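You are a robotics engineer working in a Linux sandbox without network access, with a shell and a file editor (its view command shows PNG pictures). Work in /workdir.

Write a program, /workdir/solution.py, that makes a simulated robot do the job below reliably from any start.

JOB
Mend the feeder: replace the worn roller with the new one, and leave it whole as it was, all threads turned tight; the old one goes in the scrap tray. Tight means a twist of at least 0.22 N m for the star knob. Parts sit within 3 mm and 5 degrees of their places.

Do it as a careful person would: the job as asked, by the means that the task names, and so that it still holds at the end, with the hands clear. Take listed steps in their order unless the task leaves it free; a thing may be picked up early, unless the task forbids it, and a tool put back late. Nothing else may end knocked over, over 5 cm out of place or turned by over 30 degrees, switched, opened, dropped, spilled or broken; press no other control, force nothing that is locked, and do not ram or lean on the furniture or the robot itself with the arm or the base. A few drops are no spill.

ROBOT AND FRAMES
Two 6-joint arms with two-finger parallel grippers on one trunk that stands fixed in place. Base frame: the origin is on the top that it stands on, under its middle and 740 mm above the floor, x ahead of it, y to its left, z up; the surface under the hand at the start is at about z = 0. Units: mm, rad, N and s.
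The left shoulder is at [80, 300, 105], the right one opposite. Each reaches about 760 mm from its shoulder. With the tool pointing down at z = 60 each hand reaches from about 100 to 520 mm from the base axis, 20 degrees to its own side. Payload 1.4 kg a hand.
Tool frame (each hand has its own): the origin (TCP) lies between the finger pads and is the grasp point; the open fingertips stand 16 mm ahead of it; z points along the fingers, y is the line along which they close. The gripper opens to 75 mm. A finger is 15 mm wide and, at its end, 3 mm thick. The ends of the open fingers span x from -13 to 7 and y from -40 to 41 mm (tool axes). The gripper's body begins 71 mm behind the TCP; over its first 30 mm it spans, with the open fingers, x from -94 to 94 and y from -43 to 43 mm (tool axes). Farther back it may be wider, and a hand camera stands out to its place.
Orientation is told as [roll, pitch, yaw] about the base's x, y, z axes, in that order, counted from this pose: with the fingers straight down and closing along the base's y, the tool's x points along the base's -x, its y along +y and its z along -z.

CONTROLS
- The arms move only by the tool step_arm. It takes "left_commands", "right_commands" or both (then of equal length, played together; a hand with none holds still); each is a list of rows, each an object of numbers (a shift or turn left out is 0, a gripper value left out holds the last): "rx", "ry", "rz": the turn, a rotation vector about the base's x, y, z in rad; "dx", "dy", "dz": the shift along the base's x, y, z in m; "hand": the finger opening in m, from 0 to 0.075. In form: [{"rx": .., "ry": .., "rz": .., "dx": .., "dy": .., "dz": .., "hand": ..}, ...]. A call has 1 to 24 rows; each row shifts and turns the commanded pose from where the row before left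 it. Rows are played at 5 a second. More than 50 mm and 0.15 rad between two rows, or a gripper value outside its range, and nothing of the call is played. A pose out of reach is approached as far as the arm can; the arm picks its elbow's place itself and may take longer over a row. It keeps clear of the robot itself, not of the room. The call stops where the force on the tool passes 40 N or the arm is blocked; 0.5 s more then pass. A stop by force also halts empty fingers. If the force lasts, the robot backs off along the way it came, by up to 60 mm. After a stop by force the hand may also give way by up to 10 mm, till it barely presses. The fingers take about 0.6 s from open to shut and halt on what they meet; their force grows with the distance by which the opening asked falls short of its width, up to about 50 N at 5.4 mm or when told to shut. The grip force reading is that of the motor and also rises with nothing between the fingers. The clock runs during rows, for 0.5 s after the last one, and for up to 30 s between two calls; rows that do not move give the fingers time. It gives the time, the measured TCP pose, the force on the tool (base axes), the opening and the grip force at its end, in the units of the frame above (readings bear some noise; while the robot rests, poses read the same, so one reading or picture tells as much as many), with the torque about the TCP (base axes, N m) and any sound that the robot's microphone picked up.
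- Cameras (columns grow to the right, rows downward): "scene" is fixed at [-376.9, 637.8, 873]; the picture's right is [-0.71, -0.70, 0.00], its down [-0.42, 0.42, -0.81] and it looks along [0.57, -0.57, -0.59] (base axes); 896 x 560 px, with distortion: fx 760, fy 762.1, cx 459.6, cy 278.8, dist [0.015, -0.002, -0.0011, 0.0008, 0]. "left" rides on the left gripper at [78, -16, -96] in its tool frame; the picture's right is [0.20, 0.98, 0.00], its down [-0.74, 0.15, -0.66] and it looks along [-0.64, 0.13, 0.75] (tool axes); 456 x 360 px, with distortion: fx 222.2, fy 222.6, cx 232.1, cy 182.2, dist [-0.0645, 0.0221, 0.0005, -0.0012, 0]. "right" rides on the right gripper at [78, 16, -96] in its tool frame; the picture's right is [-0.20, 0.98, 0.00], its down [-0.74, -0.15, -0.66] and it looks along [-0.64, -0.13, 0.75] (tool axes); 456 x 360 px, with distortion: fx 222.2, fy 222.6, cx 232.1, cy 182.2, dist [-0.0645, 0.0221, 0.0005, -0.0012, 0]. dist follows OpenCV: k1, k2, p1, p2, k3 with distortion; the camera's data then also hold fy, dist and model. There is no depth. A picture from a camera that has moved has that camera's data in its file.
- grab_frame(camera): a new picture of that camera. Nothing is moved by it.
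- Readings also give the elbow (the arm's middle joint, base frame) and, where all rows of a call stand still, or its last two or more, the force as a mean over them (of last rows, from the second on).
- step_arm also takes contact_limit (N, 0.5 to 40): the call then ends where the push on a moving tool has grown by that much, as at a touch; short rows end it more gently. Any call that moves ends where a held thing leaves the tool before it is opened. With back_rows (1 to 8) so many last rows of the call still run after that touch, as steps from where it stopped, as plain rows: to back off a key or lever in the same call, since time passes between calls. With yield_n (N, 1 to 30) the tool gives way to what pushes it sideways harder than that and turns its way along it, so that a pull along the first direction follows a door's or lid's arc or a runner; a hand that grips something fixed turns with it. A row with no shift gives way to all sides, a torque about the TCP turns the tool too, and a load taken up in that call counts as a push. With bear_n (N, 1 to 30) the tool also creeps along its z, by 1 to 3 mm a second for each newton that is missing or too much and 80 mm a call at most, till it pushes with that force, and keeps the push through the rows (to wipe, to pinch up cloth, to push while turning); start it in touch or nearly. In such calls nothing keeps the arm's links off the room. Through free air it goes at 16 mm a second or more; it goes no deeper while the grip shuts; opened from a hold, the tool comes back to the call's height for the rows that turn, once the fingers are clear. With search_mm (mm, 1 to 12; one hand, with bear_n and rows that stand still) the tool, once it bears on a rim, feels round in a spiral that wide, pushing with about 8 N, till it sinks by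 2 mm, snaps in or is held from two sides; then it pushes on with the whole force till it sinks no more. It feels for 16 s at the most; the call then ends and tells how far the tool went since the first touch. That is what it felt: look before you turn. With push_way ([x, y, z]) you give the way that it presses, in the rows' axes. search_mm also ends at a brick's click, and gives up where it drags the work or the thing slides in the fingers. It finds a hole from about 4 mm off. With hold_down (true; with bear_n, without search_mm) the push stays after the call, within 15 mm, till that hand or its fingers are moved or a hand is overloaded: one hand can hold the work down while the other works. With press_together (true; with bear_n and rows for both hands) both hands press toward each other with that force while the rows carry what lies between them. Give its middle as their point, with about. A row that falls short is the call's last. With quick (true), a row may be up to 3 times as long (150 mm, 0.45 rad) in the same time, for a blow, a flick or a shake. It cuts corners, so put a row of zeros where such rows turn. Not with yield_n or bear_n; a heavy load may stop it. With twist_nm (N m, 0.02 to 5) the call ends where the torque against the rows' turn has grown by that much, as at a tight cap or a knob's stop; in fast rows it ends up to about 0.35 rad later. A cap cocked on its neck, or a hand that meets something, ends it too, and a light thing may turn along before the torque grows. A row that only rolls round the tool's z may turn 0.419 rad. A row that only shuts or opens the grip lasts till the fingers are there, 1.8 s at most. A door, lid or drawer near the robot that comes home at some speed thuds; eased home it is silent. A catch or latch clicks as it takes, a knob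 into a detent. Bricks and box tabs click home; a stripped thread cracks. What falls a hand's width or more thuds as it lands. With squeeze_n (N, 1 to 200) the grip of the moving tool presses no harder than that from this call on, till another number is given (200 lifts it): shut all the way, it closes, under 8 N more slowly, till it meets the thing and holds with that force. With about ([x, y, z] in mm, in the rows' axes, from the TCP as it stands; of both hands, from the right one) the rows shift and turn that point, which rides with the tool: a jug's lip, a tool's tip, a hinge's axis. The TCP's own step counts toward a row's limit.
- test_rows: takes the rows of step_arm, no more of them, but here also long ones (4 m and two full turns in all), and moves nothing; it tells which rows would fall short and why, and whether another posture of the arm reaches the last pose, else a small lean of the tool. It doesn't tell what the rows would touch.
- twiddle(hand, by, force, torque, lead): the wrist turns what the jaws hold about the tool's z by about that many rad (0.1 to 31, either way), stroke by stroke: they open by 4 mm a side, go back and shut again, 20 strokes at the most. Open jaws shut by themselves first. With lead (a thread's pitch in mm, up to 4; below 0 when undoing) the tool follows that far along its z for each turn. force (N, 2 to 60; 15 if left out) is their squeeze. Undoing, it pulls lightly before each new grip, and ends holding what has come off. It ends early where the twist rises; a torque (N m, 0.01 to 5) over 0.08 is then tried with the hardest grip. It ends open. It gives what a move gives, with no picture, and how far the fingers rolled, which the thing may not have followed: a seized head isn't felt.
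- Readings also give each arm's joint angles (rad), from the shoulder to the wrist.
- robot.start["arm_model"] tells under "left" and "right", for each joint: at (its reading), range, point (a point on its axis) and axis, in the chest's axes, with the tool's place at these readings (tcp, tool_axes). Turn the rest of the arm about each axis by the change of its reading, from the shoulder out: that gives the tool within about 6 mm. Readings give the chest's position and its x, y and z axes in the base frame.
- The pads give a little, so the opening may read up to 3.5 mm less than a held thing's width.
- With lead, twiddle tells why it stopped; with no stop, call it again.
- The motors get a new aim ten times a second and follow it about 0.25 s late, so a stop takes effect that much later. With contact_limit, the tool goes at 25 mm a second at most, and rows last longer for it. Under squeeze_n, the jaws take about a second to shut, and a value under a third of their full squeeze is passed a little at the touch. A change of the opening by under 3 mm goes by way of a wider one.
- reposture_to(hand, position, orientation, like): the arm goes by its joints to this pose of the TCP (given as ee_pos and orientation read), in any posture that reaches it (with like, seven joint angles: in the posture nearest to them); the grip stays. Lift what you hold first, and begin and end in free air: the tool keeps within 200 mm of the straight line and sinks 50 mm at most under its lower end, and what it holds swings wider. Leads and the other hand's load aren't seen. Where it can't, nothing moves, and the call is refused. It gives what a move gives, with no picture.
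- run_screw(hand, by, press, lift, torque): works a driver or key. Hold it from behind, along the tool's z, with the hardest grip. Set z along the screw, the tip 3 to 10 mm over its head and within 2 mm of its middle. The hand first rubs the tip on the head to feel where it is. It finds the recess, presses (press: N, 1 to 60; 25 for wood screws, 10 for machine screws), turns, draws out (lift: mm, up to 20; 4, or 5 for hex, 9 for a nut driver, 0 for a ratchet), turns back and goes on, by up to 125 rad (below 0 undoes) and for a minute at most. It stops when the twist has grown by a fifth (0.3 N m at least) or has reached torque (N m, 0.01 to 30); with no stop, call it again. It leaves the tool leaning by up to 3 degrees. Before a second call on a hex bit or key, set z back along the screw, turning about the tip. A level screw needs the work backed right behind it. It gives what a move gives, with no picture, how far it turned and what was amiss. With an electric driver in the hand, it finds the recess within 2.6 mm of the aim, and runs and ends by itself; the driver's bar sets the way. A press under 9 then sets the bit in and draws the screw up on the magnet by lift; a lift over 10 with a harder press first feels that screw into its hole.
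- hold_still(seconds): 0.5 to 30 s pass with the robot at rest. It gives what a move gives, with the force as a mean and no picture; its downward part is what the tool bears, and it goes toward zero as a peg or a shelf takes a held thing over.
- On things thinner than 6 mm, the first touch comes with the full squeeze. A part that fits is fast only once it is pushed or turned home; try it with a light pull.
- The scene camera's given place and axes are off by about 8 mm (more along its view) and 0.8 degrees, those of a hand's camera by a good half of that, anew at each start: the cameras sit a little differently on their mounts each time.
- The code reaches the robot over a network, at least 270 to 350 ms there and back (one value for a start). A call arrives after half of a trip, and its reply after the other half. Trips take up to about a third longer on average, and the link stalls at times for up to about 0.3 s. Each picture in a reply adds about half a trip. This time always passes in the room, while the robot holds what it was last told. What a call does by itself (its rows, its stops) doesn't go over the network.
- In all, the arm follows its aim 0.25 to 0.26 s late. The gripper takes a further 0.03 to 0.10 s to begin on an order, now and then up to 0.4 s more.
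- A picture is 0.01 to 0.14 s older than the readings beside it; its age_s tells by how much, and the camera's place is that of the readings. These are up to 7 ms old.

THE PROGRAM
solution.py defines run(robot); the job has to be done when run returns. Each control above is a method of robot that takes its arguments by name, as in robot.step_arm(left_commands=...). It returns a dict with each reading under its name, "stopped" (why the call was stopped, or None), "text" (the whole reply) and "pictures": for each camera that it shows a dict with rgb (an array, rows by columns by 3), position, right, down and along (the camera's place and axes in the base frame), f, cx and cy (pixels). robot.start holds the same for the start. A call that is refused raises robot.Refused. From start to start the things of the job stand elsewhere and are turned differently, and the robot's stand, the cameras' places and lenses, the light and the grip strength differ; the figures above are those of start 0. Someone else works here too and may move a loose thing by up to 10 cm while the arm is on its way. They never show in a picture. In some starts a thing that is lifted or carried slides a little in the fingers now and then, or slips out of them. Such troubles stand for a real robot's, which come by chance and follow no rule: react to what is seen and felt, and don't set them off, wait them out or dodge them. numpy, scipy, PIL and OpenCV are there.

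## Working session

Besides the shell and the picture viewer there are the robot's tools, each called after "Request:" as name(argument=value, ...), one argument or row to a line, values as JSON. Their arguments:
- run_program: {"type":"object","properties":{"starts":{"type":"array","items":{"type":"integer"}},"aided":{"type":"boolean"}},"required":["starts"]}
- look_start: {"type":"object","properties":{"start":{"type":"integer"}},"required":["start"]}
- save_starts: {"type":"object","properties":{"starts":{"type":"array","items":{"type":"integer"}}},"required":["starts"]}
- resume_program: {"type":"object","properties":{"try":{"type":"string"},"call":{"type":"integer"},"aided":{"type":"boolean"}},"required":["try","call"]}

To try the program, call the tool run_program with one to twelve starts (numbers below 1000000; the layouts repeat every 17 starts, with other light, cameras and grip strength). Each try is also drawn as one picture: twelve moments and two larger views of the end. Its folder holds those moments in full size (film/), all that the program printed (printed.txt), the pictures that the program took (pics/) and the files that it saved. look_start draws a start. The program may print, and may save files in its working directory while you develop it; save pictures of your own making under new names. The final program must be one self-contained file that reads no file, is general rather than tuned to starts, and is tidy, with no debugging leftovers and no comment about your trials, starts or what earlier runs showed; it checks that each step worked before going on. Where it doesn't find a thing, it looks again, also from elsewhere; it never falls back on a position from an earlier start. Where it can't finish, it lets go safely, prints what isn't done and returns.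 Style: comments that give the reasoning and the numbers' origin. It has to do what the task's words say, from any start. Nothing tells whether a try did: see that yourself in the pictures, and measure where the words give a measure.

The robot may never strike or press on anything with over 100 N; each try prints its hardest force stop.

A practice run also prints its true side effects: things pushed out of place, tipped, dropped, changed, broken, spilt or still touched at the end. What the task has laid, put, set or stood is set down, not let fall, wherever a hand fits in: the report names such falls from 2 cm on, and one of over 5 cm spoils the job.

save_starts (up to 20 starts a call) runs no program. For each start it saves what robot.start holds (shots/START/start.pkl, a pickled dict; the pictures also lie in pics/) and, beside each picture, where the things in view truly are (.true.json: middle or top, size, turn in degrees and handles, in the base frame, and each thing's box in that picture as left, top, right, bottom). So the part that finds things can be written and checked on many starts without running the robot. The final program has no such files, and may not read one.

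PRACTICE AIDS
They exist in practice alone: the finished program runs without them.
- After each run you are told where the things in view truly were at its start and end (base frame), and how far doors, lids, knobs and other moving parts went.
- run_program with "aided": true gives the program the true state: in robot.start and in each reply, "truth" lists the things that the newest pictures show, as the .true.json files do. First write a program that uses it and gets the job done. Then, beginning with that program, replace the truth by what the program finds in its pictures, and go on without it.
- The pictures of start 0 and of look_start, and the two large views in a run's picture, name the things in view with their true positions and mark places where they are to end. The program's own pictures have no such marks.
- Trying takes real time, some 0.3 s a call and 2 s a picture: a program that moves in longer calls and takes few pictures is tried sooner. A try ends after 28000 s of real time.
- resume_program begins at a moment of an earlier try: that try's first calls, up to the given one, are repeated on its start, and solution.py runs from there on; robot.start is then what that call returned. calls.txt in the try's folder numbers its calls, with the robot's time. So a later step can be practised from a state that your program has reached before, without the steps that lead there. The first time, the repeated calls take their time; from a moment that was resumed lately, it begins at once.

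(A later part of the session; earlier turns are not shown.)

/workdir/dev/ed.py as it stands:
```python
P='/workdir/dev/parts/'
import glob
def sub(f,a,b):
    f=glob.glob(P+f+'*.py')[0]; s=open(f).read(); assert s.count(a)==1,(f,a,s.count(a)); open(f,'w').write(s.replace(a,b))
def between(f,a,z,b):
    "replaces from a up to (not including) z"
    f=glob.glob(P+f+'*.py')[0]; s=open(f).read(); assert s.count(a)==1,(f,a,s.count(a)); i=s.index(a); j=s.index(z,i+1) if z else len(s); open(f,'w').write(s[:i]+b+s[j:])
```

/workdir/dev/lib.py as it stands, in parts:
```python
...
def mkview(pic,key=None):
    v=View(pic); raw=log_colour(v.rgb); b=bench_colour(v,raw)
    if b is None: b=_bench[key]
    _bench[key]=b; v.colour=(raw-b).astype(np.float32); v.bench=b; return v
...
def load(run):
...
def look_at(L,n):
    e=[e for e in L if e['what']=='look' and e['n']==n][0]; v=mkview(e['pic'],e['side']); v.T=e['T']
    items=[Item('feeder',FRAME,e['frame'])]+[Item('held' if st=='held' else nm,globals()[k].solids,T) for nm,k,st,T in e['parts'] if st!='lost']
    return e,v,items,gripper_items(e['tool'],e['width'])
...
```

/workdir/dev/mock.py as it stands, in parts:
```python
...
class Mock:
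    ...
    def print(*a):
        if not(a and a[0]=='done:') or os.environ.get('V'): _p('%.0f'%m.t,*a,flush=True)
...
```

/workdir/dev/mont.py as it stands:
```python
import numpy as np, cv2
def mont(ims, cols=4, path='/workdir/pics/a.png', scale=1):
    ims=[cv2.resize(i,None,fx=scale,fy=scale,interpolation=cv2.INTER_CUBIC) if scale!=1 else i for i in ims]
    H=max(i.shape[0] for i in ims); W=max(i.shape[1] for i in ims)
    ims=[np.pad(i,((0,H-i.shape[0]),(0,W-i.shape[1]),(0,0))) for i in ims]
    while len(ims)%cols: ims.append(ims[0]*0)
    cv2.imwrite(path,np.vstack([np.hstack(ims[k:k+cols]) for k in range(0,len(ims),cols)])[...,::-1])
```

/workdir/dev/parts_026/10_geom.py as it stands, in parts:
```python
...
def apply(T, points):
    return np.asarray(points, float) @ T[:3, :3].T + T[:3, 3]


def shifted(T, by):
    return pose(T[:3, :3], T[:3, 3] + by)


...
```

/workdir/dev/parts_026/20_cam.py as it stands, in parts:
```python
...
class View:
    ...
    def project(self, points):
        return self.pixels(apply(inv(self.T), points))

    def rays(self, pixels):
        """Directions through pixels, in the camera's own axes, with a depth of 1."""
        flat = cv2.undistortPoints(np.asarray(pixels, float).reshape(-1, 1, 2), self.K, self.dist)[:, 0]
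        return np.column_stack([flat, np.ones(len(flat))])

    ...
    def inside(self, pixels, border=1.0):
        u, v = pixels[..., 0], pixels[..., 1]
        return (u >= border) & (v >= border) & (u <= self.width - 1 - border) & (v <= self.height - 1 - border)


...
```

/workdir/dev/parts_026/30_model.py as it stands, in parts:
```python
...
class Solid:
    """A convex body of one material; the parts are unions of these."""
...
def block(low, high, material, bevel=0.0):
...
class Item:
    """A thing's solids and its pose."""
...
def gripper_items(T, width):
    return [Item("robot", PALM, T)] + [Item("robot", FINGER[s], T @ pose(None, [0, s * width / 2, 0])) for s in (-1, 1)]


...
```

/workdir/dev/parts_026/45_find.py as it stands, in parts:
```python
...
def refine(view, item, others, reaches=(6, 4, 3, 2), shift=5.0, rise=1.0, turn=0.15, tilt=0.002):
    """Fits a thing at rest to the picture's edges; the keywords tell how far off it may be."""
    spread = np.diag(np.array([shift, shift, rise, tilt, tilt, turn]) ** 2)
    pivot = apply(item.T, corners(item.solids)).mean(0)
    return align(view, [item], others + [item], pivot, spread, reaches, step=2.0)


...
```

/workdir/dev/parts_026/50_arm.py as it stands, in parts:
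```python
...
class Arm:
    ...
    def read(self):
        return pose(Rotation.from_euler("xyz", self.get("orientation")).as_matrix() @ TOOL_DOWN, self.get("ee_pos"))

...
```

View /workdir/pics/a.png

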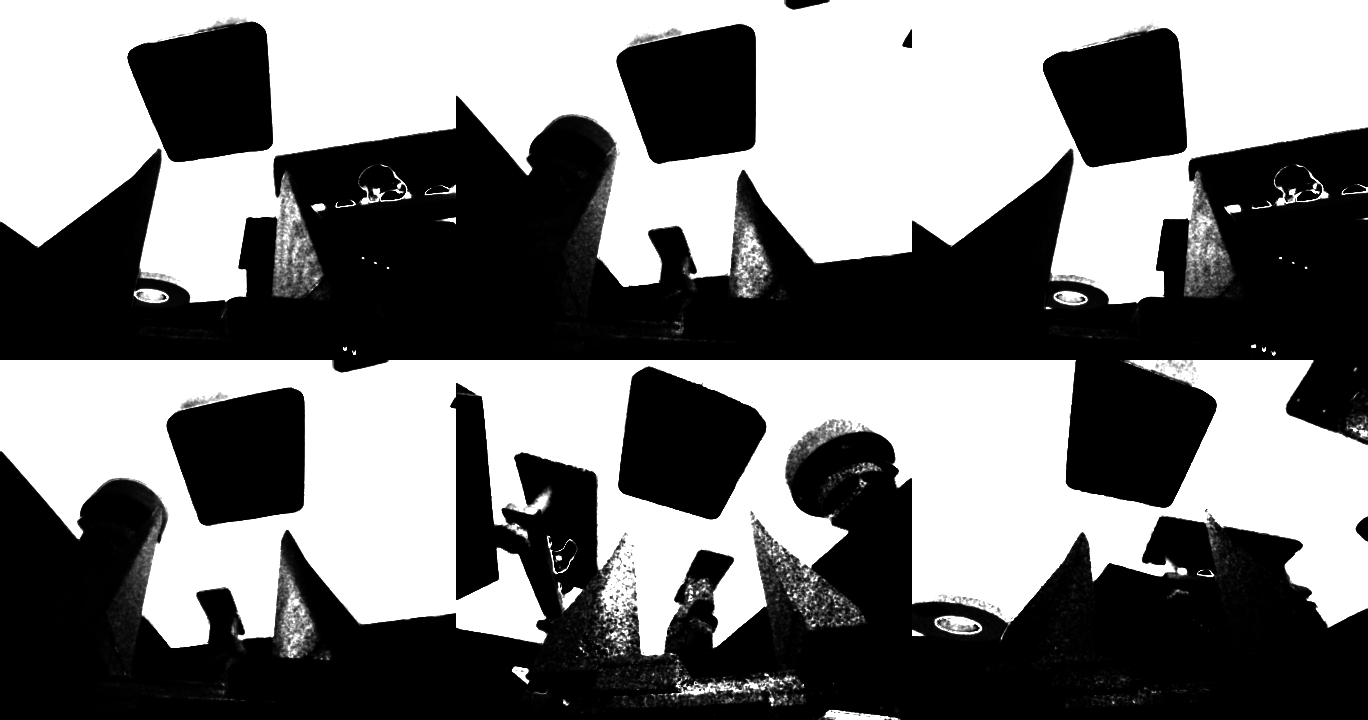

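```bash
cd /workdir; cat dev/parts/40_fit.py
```

```text
# ---------------------------------------------------------------- fitting shapes to pictures

def cast(view, items, pixels):
    """For each pixel the distance to what it sees, and that solid's number in the list of
    (item, solid) pairs that is returned with them; -1 stands for the bench."""
    rays = unit(view.rays(pixels)) @ view.T[:3, :3].T
    origin = view.T[:3, 3]
    depth = np.where(rays[:, 2] < 0, -origin[2] / np.minimum(rays[:, 2], -1e-6), 1e6)
    seen, pairs = np.full(len(pixels), -1), []
    for item in items:
        local_origin, local_rays = apply(inv(item.T), origin), rays @ item.T[:3, :3]
        for solid in item.solids:
            distance = solid.hit(local_origin, local_rays)
            nearer = distance < depth
            depth[nearer], seen[nearer] = distance[nearer], len(pairs)
            pairs.append((item, solid))
    return depth, seen, pairs


def outline(view, item, solid, step):
    """Points (base frame) along a solid's silhouette, with their pixels and outward normals."""
    local = apply(inv(view.T) @ item.T, solid.points)
    if local[:, 2].min() < 5:
        return None
    flat = local[:, :2] / local[:, 2:]
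    a = cv2.convexHull(flat.astype(np.float32), returnPoints=False)[:, 0]
    b = np.roll(a, -1)
    lengths = np.linalg.norm(flat[b] - flat[a], axis=1) * view.K[0, 0] + 1e-9
    ends = np.r_[0, np.cumsum(lengths)]
    count = int(np.clip(ends[-1] / step, 10, 600))
    along = (np.arange(count) + 0.5) * ends[-1] / count
    k = np.searchsorted(ends, along) - 1
    a, b, share = a[k], b[k], (along - ends[k]) / lengths[k]
    share = share * local[a, 2] / (share * local[a, 2] + (1 - share) * local[b, 2])   # undoes the perspective
    run = solid.points[b] - solid.points[a]
    points = apply(item.T, solid.points[a] + share[:, None] * run)
    pixels = view.project(points)
    tangent = unit(view.project(points + 0.1 * unit(run) @ item.T[:3, :3].T) - pixels)
    keep = view.inside(pixels, 4)
    return points[keep], pixels[keep], np.column_stack([tangent[:, 1], -tangent[:, 0]])[keep]


def contrast(inner, outer):
    """The change of colour to expect from one material to another. Brightness counts only at
    black and white things: on the others it is mostly shading."""
    low, high, a, b = np.array(MATERIALS[outer][:4]) - np.array(MATERIALS[inner][:4])
    telling = {inner, outer} & {"black", "white"} and not {inner, outer} & {"blue", "worn", "brass", "red"}
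    return np.array([0.35 * np.clip((low + high) / 2, -1, 1) if telling else 0.0, a, b])


def visible_edges(view, targets, items, step):
    """The stretches of the targets' outlines that nothing hides and that part two colours."""
    found = [(item, solid, outline(view, item, solid, step)) for item in targets for solid in item.solids]
    found = [entry for entry in found if entry[2] is not None and len(entry[2][0])]
    if not found:
        return None
    points, pixels, normals = (np.vstack([entry[2][k] for entry in found]) for k in range(3))
    depth, seen, pairs = cast(view, items, np.vstack([pixels + k * normals for k in (-0.8, 0.8, 3.0)]))
    depth, seen = depth.reshape(3, -1), seen.reshape(3, -1)
    own = np.concatenate([[pairs.index((item, solid))] * len(line[0]) for item, solid, line in found])
    names = list(MATERIALS)
    kind = np.array([names.index(solid.material) for _, solid in pairs] + [names.index("bench")])
    of_hand = np.array([item.name == "robot" for item, _ in pairs] + [False])
    table = np.array([[contrast(inner, outer) for outer in names] for inner in names])
    change = table[kind[own], kind[seen[1]]]
    keep = ((seen[0] == own) & (depth[1] > depth[0] - 6) & (kind[seen[1]] == kind[seen[2]]) & ~of_hand[seen[2]]
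            & (np.linalg.norm(change, axis=1) > 0.13))
    return (points[keep], pixels[keep], normals[keep], change[keep]) if keep.sum() >= 6 else None


def find_edges(view, pixels, normals, change, reach):
    """How far out along each normal the expected edge lies (px), and whether there is one."""
    steps = np.arange(-reach - 2, reach + 2.01, 0.5)
    lines = pixels[:, None] + steps[None, :, None] * normals[:, None]
    side = np.column_stack([-normals[:, 1], normals[:, 0]])[:, None]
    both = np.dstack([view.rgb.astype(np.float32)]), view.colour
    rgb, colour = ((sample(image, lines - side) + sample(image, lines) + sample(image, lines + side)) / 3
                   for image in both)
    slope = rgb[:, 4:-2] - rgb[:, 2:-4]
    grey = slope.mean(2)
    slope = np.sqrt(grey ** 2 + 3 * ((slope - grey[..., None]) ** 2).sum(2))   # hue counts more than shading
    across = (colour[:, 7:-1] + colour[:, 8:] - colour[:, 1:-7] - colour[:, :-8]) * [0.175, 0.5, 0.5]
    agree = np.clip((across * change[:, None]).sum(2) / (change ** 2).sum(1)[:, None], 0, 0.8)
    before, here, after, steps = slope[:, :-2], slope[:, 1:-1], slope[:, 2:], steps[4:-4]
    score = agree * np.sqrt(np.minimum(here, 40)) * np.exp(-0.5 * (steps / reach) ** 2)
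    score[(here < before) | (here < after) | (here < 3) | (agree < 0.25)] = 0
    best = np.arange(len(pixels)), score.argmax(1)
    bend = np.minimum(before[best] - 2 * here[best] + after[best], -1e-6)
    return steps[best[1]] + 0.25 * (before[best] - after[best]) / bend, score[best] > 0


def twist_pose(twist, pivot):
    """The motion that shifts by twist[:3] and turns by twist[3:] about the pivot."""
    R = rot(twist[3:])
    return pose(R, pivot + twist[:3] - R @ pivot)


def twist_of(motion, pivot):
    return np.r_[apply(motion, pivot) - pivot, rotvec(motion[:3, :3])]


class Fit:
    """What a picture tells of a pose: the share of the outline that was found in it, how many points
    that are, and the information (inverse covariance) on a twist about the pivot. least is that share
    for the level shift that is borne out the worst: a bar that has slid lengthwise keeps its long edges."""
    share, least, count, info = 0.0, 0.0, 0, np.zeros((6, 6))


def align(view, targets, items, pivot, spread, reaches, start=None, camera=False, step=3.0):
    """Moves the targets (or, with camera, the camera and the items that ride with it) till
    their outlines lie on the picture's edges. spread is the covariance of that motion as a twist
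    about the pivot, and start the twist by which they have been moved already."""
    fit, prior = Fit(), np.linalg.inv(spread)
    done = np.eye(4) if start is None else twist_pose(start, pivot)
    for reach in reaches:
        edges = visible_edges(view, targets, items, step)
        if edges is None:
            return Fit()
        points, pixels, normals, change = edges
        offset, found = find_edges(view, pixels, normals, change, reach)
        rates = np.empty((len(points), 6))
        for k in range(6):
            nudge = np.eye(6)[k] * (0.05 if k < 3 else 5e-4)
            moved = view.project(apply(twist_pose(-nudge if camera else nudge, pivot), points))
            rates[:, k] = ((moved - pixels) * normals).sum(1) / nudge[k]
        # Edges are found to 0.3 px, but some ten neighbours share an error, so each counts as 1 px.
        so_far, twist = twist_of(done, pivot), np.zeros(6)
        for scale in np.geomspace(max(reach, 1.0), max(0.5, reach / 5), 6):
            weight = found / (1 + ((offset - rates @ twist) / scale) ** 2)
            info = rates.T @ (rates * weight[:, None])
            twist = np.linalg.solve(info + prior, rates.T @ (weight * offset) - prior @ so_far)
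        motion = twist_pose(twist, pivot)
        done = motion @ done
        if camera:
            view.T = motion @ view.T
        for item in items:
            if item.name in RIDING if camera else item in targets:
                item.T = motion @ item.T
        good = found & (np.abs(offset - rates @ twist) < 1.0)
        fit.share, fit.count, fit.info = good.mean(), int(good.sum()), info
    ways = np.linspace(0, np.pi, 36, endpoint=False)
    telling = (rates[:, :2] @ [np.cos(ways), np.sin(ways)]) ** 2
    fit.least = (telling[good].sum(0) / (telling.sum(0) + 1e-9)).min()
    return fit


def likeness_map(view, material, hidden, cell):
    """How much each cell of the picture speaks for (over 0) or against a material."""
    value = likeness(view.colour, material).astype(np.float32)
    value = cv2.resize(value, (view.width // cell, view.height // cell), interpolation=cv2.INTER_AREA)
    return np.where(hidden, 0, np.minimum(value, 0.6) - 0.2).astype(np.float32)


def cells(view, cell, border=0):
    rows, columns = view.height // cell + 2 * border, view.width // cell + 2 * border
    grid = np.stack(np.meshgrid(np.arange(columns), np.arange(rows)), -1)
    return ((grid - border + 0.5) * cell - 0.5).reshape(-1, 2), (rows, columns)


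def rough_turn(view, targets, items, span, cell=4):
    """The turn of a hand's camera (base axes), within span px, that best lays the targets' colours
    on the picture's. From afar a wrong place of the camera looks the same as a turn."""
    border = int(np.ceil(span / cell))
    pixels, shape = cells(view, cell)
    _, seen, _ = cast(view, [item for item in items if item.name in RIDING], pixels)
    hidden = (seen >= 0).reshape(shape)
    pixels, shape = cells(view, cell, border)
    _, seen, pairs = cast(view, [item for item in items if item.name not in RIDING], pixels)
    worth = {"blue": 2.0, "green": 1.0, "black": 1.5, "alu": 0.7, "white": 1.5, "worn": 2.0}
    layers = {m: np.array([item in targets and solid.material == m for item, solid in pairs] + [False])[seen]
              .reshape(shape) * np.float32(w) for m, w in worth.items()}
    around = cv2.dilate((sum(layers.values()) > 0).astype(np.uint8), np.ones((7, 7), np.uint8))
    layers["bench"] = (around * (seen < 0).reshape(shape)).astype(np.float32) * 0.7
    maps = {m: likeness_map(view, m, hidden, cell) for m in layers}
    centre = (view.K[:2, 2] + 0.5) / cell - 0.5 + border
    best = (-np.inf, None)
    for roll in np.radians([0, -3, 3, -6, 6]):
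        warp = cv2.getRotationMatrix2D(tuple(centre), np.degrees(roll), 1.0)
        score = sum(cv2.matchTemplate(cv2.warpAffine(layers[m], warp, shape[::-1]), maps[m], cv2.TM_CCORR)
                    for m in layers)
        _, top, _, at = cv2.minMaxLoc(score)
        if top > best[0]:
            best = top, (np.array(at) - border) * cell, roll, warp
    # The turn that carries the layers' pixels to where they were found, fitted over those pixels.
    _, shift, roll, warp = best
    was = pixels[(around > 0).ravel()][::7]
    if len(was) < 3:
        return np.zeros(3)
    now = ((((was + 0.5) / cell - 0.5 + border) @ warp[:, :2].T + warp[:, 2]) - border + 0.5) * cell - 0.5 - shift
    turn = Rotation.align_vectors(unit(view.rays(was)), unit(view.rays(now)))[0].as_rotvec()
    return view.T[:3, :3] @ turn


def fit_mount(shots, mount, mirrored):
    """The camera's pose in the tool frame, from the fingers' outlines in pictures at known openings.
    The given mount is some 5 mm off, which would go straight into every grip."""
    flip = np.array([1, -1 if mirrored else 1, 1])

    def lines(width):
        points, runs, sides = [], [], []
        for side, line in FINGER_LINES.items():
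            for k, count in enumerate((12, 7, 2, 4, 14)[:5 if width > 60 else 3]):
                share = (np.arange(count) + 0.5) / count * (0.8 if k == 4 else 0.86) + (0 if k == 4 else 0.07)
                points.append(line[k] + [0, side * width / 2, 0] + share[:, None] * (line[k + 1] - line[k]))
                runs += [unit(line[k + 1] - line[k])] * count
                sides += [-side * flip[1]] * count
        return np.vstack(points) * flip, np.array(runs) * flip, np.array(sides)

    prior = np.diag([1 / 4.0 ** 2] * 3 + [1 / 0.004 ** 2] * 3)
    total, share = np.zeros(6), 0.0
    for reach in (22, 16, 10, 6, 4, 3, 2):
        rates, offsets = [], []
        for view, width in shots:
            points, runs, sides = lines(width)
            at = lambda twist: view.pixels(apply(inv(twist_pose(twist, mount[:3, 3]) @ mount), points))
            pixels = at(total)
            tangent = unit(view.pixels(apply(inv(twist_pose(total, mount[:3, 3]) @ mount), points + 0.1 * runs)) - pixels)
            normals = np.column_stack([tangent[:, 1], -tangent[:, 0]]) * sides[:, None]
            offset, found = find_edges(view, pixels, normals, np.tile([0.3, 0.03, -0.03], (len(points), 1)), reach)
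            nudges = np.diag([0.05] * 3 + [5e-4] * 3)
            rates.append(np.column_stack([((at(total + n) - pixels) * normals).sum(1) / n.sum() for n in nudges])[found])
            offsets.append(offset[found])
        rates, offsets, twist = np.vstack(rates), np.concatenate(offsets), np.zeros(6)
        for scale in np.geomspace(reach, max(0.4, reach / 5), 6):
            weight = 2 / (1 + ((offsets - rates @ twist) / scale) ** 2)
            twist = np.linalg.solve(rates.T @ (rates * weight[:, None]) + prior,
                                    rates.T @ (weight * offsets) - prior @ total)
        total = total + twist
        share = (np.abs(offsets - rates @ twist) < 1).sum() / sum(len(lines(width)[0]) for _, width in shots)
    return twist_pose(total, mount[:3, 3]) @ mount, share
```

```bash
cd /workdir; sed -n 70,140p /tmp/031_start4.txt; echo; cat /tmp/031_start16.txt | sed -n 14,150p
```

```text
378 #148    winder right knob -> W(left,0,90)  
387 #152    sight_knob W(left,0,90) -> 97.32  
457 #166    pulls_off -> False  
465 #169    pulls_off -> False  
473 #171    pulls_off -> True  
480 #173    carry left _ -> (_,<[300.0, 45.0, 0.0] y-45 t0>)  
489 #180    track right knob _ -> True  
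489 #180    put left <[300.0, 45.0, 0.0] y-45 t0> -> None  
489 #180 done: take off the right knob
489 #180    plan bar _ _ None -> (left,<[0.0, 0.0, 19.0] y180 t0>)  
501 #188    take left bar <[0.0, 0.0, 19.0] y180 t0> -> None  
510 #190    carry left _ -> (_,<[120.0, 555.0, 0.0] y-90 t0>)  
520 #197    track bar _ -> True  
520 #197    put left <[120.0, 555.0, 0.0] y-90 t0> -> None  
520 #197 done: take off the bar
520 #198    plan collar _ _ None -> (left,<[0.0, 0.0, 20.0] y-15 t0>)  
534 #206    take left collar <[0.0, 0.0, 20.0] y-15 t0> -> None  
539 #208 INJECTED drop of collar at [280.3, 192.3, 116.1]
542 #210 the collar slipped out of the fingers
547 #214    locate collar _ 0.10 -> True  
555 #218    locate collar _ 0.28 -> True  
555 #218    inspect collar -> True  1.7s
555 #218    search collar -> None  2.4s
555 #220    plan collar _ _ None -> (left,<[-5.5, 1.5, 21.7] y-15 t26>)  
563 #222    track collar _ -> True  
572 #228    take left collar <[-5.5, 1.5, 21.7] y-15 t26> -> None  
576 #230    carry left _ -> (_,<[225.0, 150.0, 0.0] y-30 t0>)  
586 #237    track collar _ -> True  
586 #237    put left <[225.0, 150.0, 0.0] y-30 t0> -> None  
586 #237 done: take off the collar
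586 #238    plan worn roller _ _ None -> (left,<[0.0, 0.0, 37.0] y-75 t0>)  
601 #246 INJECTED drop of worn roller at [320.6, 249.9, 105.0]
604 #248 the worn roller slipped out of the fingers
610 #252    locate worn roller _ 0.10 -> True  
618 #256    locate worn roller _ 0.28 -> True  
618 #256    inspect worn roller -> True  
618 #256    search worn roller -> None  2.1s
618 #257    plan worn roller _ _ None -> (left,<[0.0, 0.0, 37.0] y-75 t0>)  
633 #265    take left worn roller <[0.0, 0.0, 37.0] y-75 t0> -> None  
638 #267    carry left _ -> (_,<[168.2, 38.7, 1.8] y-0 t0>)  
638 #268    track scrap tray _ -> True  
647 #274    track worn roller _ -> True  
647 #274    put left <[166.1, 37.8, 1.8] y-0 t0> -> None  
647 #274 done: put the worn roller in the scrap tray
647 #274    plan new roller _ _ None -> (left,<[0.0, 0.0, 37.0] y60 t0>)  
655 #277    track new roller _ -> True  
665 #284    take left new roller <[0.0, 0.0, 37.0] y60 t0> -> None  
671 #285    carry left _ -> (_,<[319.3, 249.9, 22.0] y-150 t0>)  
676 #291    line_up left <[319.3, 249.9, 22.0] y-150 t0> -> None  
678 #292    push_to left <[319.3, 249.9, 22.0] y-150 t0> 89.00 2 -> True  
682 #293    push_to left <[319.3, 249.9, 22.0] y-150 t0> 22.00 6 -> True  
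685 #295    insert left -> None  
685 #295 done: put on the new roller
685 #296    plan collar _ _ None -> (left,<[0.0, 0.0, 23.0] y-45 t0>)  
689 #298    track collar _ -> True  
698 #304    take left collar <[0.0, 0.0, 23.0] y-45 t0> -> None  
702 #305    carry left _ -> (_,<[319.3, 249.9, 64.0] y30 t0>)  
707 #311    line_up left <[319.3, 249.9, 64.0] y30 t0> -> None  
710 #312    push_to left <[319.3, 249.9, 64.0] y30 t0> 89.00 2 -> True  
712 #313    push_to left <[319.3, 249.9, 64.0] y30 t0> 64.00 6 -> True  
714 #315    insert left -> None  
714 #315 done: put on the collar
714 #315    plan bar _ _ None -> (left,<[0.0, 0.0, 19.0] y180 t0>)  
719 #317    track bar _ -> True  
729 #323    take left bar <[0.0, 0.0, 19.0] y180 t0> -> None  
733 #325 INJECTED drop of bar at [123.0, 558.6, 75.7]
736 #327 the bar slipped out of the fingers
741 #331    locate bar _ 0.10 -> True  
749 #335    locate bar _ 0.28 -> True  
749 #335    inspect bar -> True  1.8s
749 #335    search bar -> None  2.2s

118 #37    pulls_off -> False  
125 #39    pulls_off -> True  
130 #41    carry left _ -> (_,<[360.0, 405.0, 0.0] y15 t0>)  
141 #48    track left knob _ -> True  
141 #48    put left <[360.0, 405.0, 0.0] y15 t0> -> None  
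141 #48 done: take off the left knob
141 #48    winder right knob -> W(left,0.09,90)  
149 #52    sight_knob W(left,0.09,90) -> 97.33  
218 #66    pulls_off -> False  
227 #69    pulls_off -> False  
234 #71    pulls_off -> True  
239 #74 INJECTED drop of right knob at [341.9, 65.4, 139.6]
241 #76 the right knob slipped out of the fingers
247 #80    locate right knob _ 0.10 -> False  2.2s
247 #81    locate right knob _ 0.10 -> True  2.4s
262 #85    locate right knob _ 0.28 -> True  2.8s
262 #85    inspect right knob -> True  3.5s
262 #85    search right knob -> None  8.7s
262 #108    plan_awkward right knob -> (left,<[0.0, 10.0, 17.9] y90 t90>)  
280 #110    track right knob _ -> True  
289 #116    take left right knob <[0.0, 10.0, 17.9] y90 t90> -> None  2.7s
300 #119    carry left _ -> (_,<[203.4, 110.6, 8.9] y145 t62>)  
315 #128    locate right knob _ 0.10 -> True  2.7s
326 #132    locate right knob _ 0.28 -> True  1.6s
326 #132    inspect right knob -> True  2.2s
326 #132    search right knob -> None  5.4s
326 #132    put left <[203.4, 110.6, 8.9] y145 t62> -> None  5.5s
326 #133    plan_awkward right knob -> (left,<[0.0, 7.2, 24.9] y90 t45>)  
332 #135    track right knob _ -> True  
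341 #141    take left right knob <[0.0, 7.2, 24.9] y90 t45> -> None  
347 #143    carry left _ -> (_,<[223.6, 117.7, 2.1] y148 t12>)  
361 #151    locate right knob _ 0.10 -> True  2.9s
372 #155    locate right knob _ 0.28 -> True  1.5s
372 #155    inspect right knob -> True  2.2s
372 #155    search right knob -> None  5.5s
372 #155    put left <[223.6, 117.7, 2.1] y148 t12> -> None  5.6s
372 #155    plan right knob _ _ None -> (left,<[0.0, 0.0, 24.0] y-0 t0>)  
378 #157    track right knob _ -> True  
387 #163    take left right knob <[0.0, 0.0, 24.0] y-0 t0> -> None  2.5s
392 #164    carry left _ -> (_,<[240.0, 60.0, 0.0] y-60 t0>)  
403 #171    track right knob _ -> True  
403 #171    put left <[240.0, 60.0, 0.0] y-60 t0> -> None  
403 #171 done: take off the right knob
403 #171    plan bar _ _ None -> (left,<[0.0, 0.0, 19.0] y180 t0>)  
418 #181    take left bar <[0.0, 0.0, 19.0] y180 t0> -> None  
421 #182    carry left _ -> (_,<[270.0, 240.0, 0.0] y90 t0>)  
431 #189    track bar _ -> True  
431 #189    put left <[270.0, 240.0, 0.0] y90 t0> -> None  
431 #189 done: take off the bar
431 #190    plan collar _ _ None -> (left,<[0.0, 0.0, 20.0] y-15 t0>)  
445 #198    take left collar <[0.0, 0.0, 20.0] y-15 t0> -> None  
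449 #200    carry left _ -> (_,<[210.0, 120.0, 0.0] y-30 t0>)  
458 #207    track collar _ -> True  
458 #207    put left <[210.0, 120.0, 0.0] y-30 t0> -> None  
458 #207 done: take off the collar
458 #207    plan worn roller _ _ None -> (left,<[0.0, 0.0, 37.0] y-75 t0>)  
477 #217    take left worn roller <[0.0, 0.0, 37.0] y-75 t0> -> None  
483 #219 INJECTED drop of worn roller at [371.4, 94.0, 159.0]
486 #221 the worn roller slipped out of the fingers
492 #225    locate worn roller _ 0.10 -> True  
501 #229    locate worn roller _ 0.28 -> True  1.6s
501 #229    inspect worn roller -> True  2.1s
501 #229    search worn roller -> None  3.4s
501 #229    plan_awkward worn roller -> (right,<[-0.0, 9.2, 28.8] y90 t45>)  
531 #241    calibrate right -> _  
531 #241    plan_awkward worn roller -> (right,<[-0.0, 9.2, 28.8] y90 t45>)  
536 #243    track worn roller _ -> True  
548 #251    take right worn roller <[-0.0, 9.2, 28.8] y90 t45> -> None  
554 #252    carry right _ -> (_,<[327.6, -11.2, 4.6] y32 t12>)  
569 #260    locate worn roller _ 0.10 -> True  
577 #264    locate worn roller _ 0.28 -> True  
577 #264    inspect worn roller -> True  2.0s
577 #264    search worn roller -> None  2.8s
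577 #264    put right <[327.6, -11.2, 4.6] y32 t12> -> None  3.0s
577 #264    plan worn roller _ _ None -> (right,<[0.0, 0.0, 37.0] y15 t0>)  
582 #266    track worn roller _ -> True  
591 #272    take right worn roller <[0.0, 0.0, 37.0] y15 t0> -> None  
594 #273    carry right _ -> (_,<[271.8, -119.9, 3.6] y30 t0>)  
594 #274    track scrap tray _ -> True  
604 #280    track worn roller _ -> True  
604 #280    put right <[264.1, -119.5, 3.6] y30 t0> -> None  
604 #280 done: put the worn roller in the scrap tray
604 #280    plan new roller _ _ None -> (left,<[0.0, 0.0, 37.0] y45 t0>)  
612 #283    track new roller _ -> True  
622 #290    take left new roller <[0.0, 0.0, 37.0] y45 t0> -> None  
628 #291    carry left _ -> (_,<[369.2, 200.2, 22.0] y-135 t0>)  
630 #294    line_up left <[369.2, 200.2, 22.0] y-135 t0> -> None  
632 #295    push_to left <[369.2, 200.2, 22.0] y-135 t0> 89.00 2 -> True  
636 #296    push_to left <[369.2, 200.2, 22.0] y-135 t0> 22.00 6 -> True  
639 #298    insert left -> None  
639 #298 done: put on the new roller
639 #299    plan collar _ _ None -> (left,<[0.0, 0.0, 20.0] y-15 t0>)  
644 #301    track collar _ -> True  
652 #306    take left collar <[0.0, 0.0, 20.0] y-15 t0> -> None  
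656 #307    carry left _ -> (_,<[369.2, 200.2, 64.0] y-0 t0>)  
659 #311    line_up left <[369.2, 200.2, 64.0] y-0 t0> -> None  
661 #312    push_to left <[369.2, 200.2, 64.0] y-0 t0> 89.00 2 -> True  
663 #313    push_to left <[369.2, 200.2, 64.0] y-0 t0> 64.00 6 -> True  
666 #315    insert left -> None  
666 #315 done: put on the collar
666 #315    plan bar _ _ None -> (left,<[0.0, 0.0, 19.0] y180 t0>)  
670 #317    track bar _ -> True  
678 #322    take left bar <[0.0, 0.0, 19.0] y180 t0> -> None  1.8s
682 #323    carry left _ -> (_,<[369.2, 200.2, 83.0] y90 t0>)  
687 #329    line_up left <[369.2, 200.2, 83.0] y90 t0> -> None  
690 #330    push_to left <[369.2, 200.2, 83.0] y90 t0> 101.50 2 -> True  
692 #331    push_to left <[369.2, 200.2, 83.0] y90 t0> 83.00 6 -> True  
694 #333    insert left -> None  
694 #333 done: put on the bar
694 #333    winder right knob -> W(left,0.09,90)  
694 #333    plan right knob _ _ _ -> (left,<[-0.9, 0.0, 24.0] y-0 t5>)  
697 #335    track right knob _ -> True  
707 #341    take left right knob <[-0.9, 0.0, 24.0] y-0 t5> -> None  1.9s
712 #342    carry left _ -> (_,<[369.5, 85.2, 97.0] y-9 t0>)  
716 #347    line_up left <[369.5, 85.2, 97.0] y-9 t0> -> None  
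726 #351    pulls_off -> False  
726 #351    start_thread W(left,0.09,90) -> None  
808 #366    STOP stopped in row 13 (left hand): the torque grew by the amount asked; the commanded pose is now the measured one
813 #369    wring 0.43 -> True  
815 #372    sight_knob W(left,0.09,90) -> 97.09  
815 #372 done: put on the right knob
815 #372    winder left knob -> W(left,0,90)  
815 #372    plan left knob _ _ _ -> (left,<[0.0, 0.0, 24.0] y-0 t0>)  
820 #374    track left knob _ -> True  
831 #380    take left left knob <[0.0, 0.0, 24.0] y-0 t0> -> None  1.8s
835 #382 INJECTED drop of left knob at [364.8, 407.1, 76.9]
838 #384 the left knob slipped out of the fingers
843 #388    locate left knob _ 0.10 -> True  
852 #392    locate left knob _ 0.28 -> True  2.3s
852 #392    inspect left knob -> True  2.8s
852 #392    search left knob -> None  4.0s
852 #392    winder left knob -> W(left,0,90)  
852 #392    plan left knob _ _ _ -> (left,<[0.0, 0.0, 24.0] y-0 t0>)  
858 #394    locate left knob _ 0.10 -> True  
868 #398    locate left knob _ 0.28 -> True  5.9s
868 #398    inspect left knob -> True  6.8s
868 #398    search left knob _ -> None  7.3s
```

```bash
cd /workdir/dev; python3 - <<'E'
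exec(open('/workdir/dev/ed.py').read())
sub('40','''    (item, solid) pairs that is returned with them; -1 stands for the bench."""''','''    (item, solid) pairs that is returned with them. -1 stands for the bench, which counts as far off:
    it must not hide a thing that has been put a little too low."""''')
sub('40','''    depth = np.where(rays[:, 2] < 0, -origin[2] / np.minimum(rays[:, 2], -1e-6), 1e6)
    seen, pairs = np.full(len(pixels), -1), []''','''    depth, seen, pairs = np.full(len(pixels), 1e6), np.full(len(pixels), -1), []''')
E
cat > t_tray5.py <<'E'
exec(open('lib.py').read())
import os,re
data=[]
for run in sorted(glob.glob('/workdir/runs/0[123][0-9]_*/log.pkl')):
    run=run.split('/')[-2]
    if run[:3] not in('017','025','026','031'): continue
    L=load(run); seen=0
    for e in L:
        if e['what']!='look' or not e['fixed']: continue
        tr=[T for nm,k,st,T in e['parts'] if nm=='scrap tray' and st=='loose']
        if not tr or np.linalg.norm(tr[0][:2,3]-e['T'][:2,3])>230: continue
        try: e,v,items,g=look_at(L,e['n'])
        except KeyError: continue
        if not v.inside(v.project(apply(tr[0],TRAY.skin))).mean()>0.9: continue
        data.append((run,e['n'],e['pic'],e['side'],e['T'],e['frame'],e['parts'],e['tool'],e['width'])); seen+=1
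        if seen>=3: break
pickle.dump(data,open('/tmp/trayviews.pkl','wb')); print(len(data))
E
python3 t_tray5.py
cat > t_tray6.py <<'E'
exec(open('lib.py').read())
data=pickle.load(open('/tmp/trayviews.pkl','rb'))
def tray(top,bot,ch,h=35):
    wall=np.array([[x*(r-ch),r-t,z] for r,z in((bot,0),(top,h)) for x in(-1,1) for t in(0,)]+[[x*(r-ch*0.3),r-max(ch*0.3,4),z] for r,z in((bot,0),(top,h)) for x in(-1,1)])
    return [block([-bot+3,-bot+3,0],[bot-3,bot-3,4],'red')]+[Solid(wall@rot(k*np.pi/2*UP),'red') for k in range(4)]
V=[]
for run,n,pic,side,T,frame,parts,tool,w in data:
    v=mkview(pic,side); v.T=T
    others=[Item('feeder',FRAME,frame)]+[Item('held' if st=='held' else nm,globals()[k].solids,T) for nm,k,st,T in parts if st!='lost' and nm!='scrap tray']+gripper_items(tool,w)
    V.append((v,others,[T for nm,k,st,T in parts if nm=='scrap tray'][0]))
for name,sol in [('old',TRAY.solids)]+[(str(a),tray(*a)) for a in((65,65,6),(65,62,6),(65,60,6),(65,58,6),(64,62,6),(64,60,6),(65,62,9),(65,60,9))]:
    R=[]
    for v,others,T in V:
        it=Item('t',sol,shifted(T,-T[2,3]*UP)); f=refine(v,it,others,(10,7,5,3,2,2),5,3.0); R.append((it.T[2,3],f.share,f.least))
    R=np.array(R); print(name,'z',np.percentile(R[:,0],[10,50,90]),'share',np.percentile(R[:,1],[10,50]),'least',np.percentile(R[:,2],[10,50]))
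E
python3 t_tray6.py
```

```text
23
old z [-6.   -4.58 -1.42] share [0.7  0.85] least [0.47 0.77]
(65, 65, 6) z [-5.86 -3.13 -1.07] share [0.69 0.89] least [0.52 0.79]
(65, 62, 6) z [-4.34 -2.2  -0.72] share [0.72 0.88] least [0.47 0.75]
(65, 60, 6) z [-4.17 -1.55  0.17] share [0.71 0.88] least [0.38 0.78]
(65, 58, 6) z [-4.17 -1.3   1.15] share [0.68 0.87] least [0.41 0.72]
(64, 62, 6) z [-2.06 -0.55  0.97] share [0.69 0.91] least [0.46 0.77]
(64, 60, 6) z [-0.98  0.41  1.69] share [0.71 0.88] least [0.41 0.74]
(65, 62, 9) z [-4.16 -2.2   0.05] share [0.68 0.88] least [0.42 0.75]
(65, 60, 9) z [-4.02 -1.41  0.19] share [0.69 0.88] least [0.4  0.76]
```

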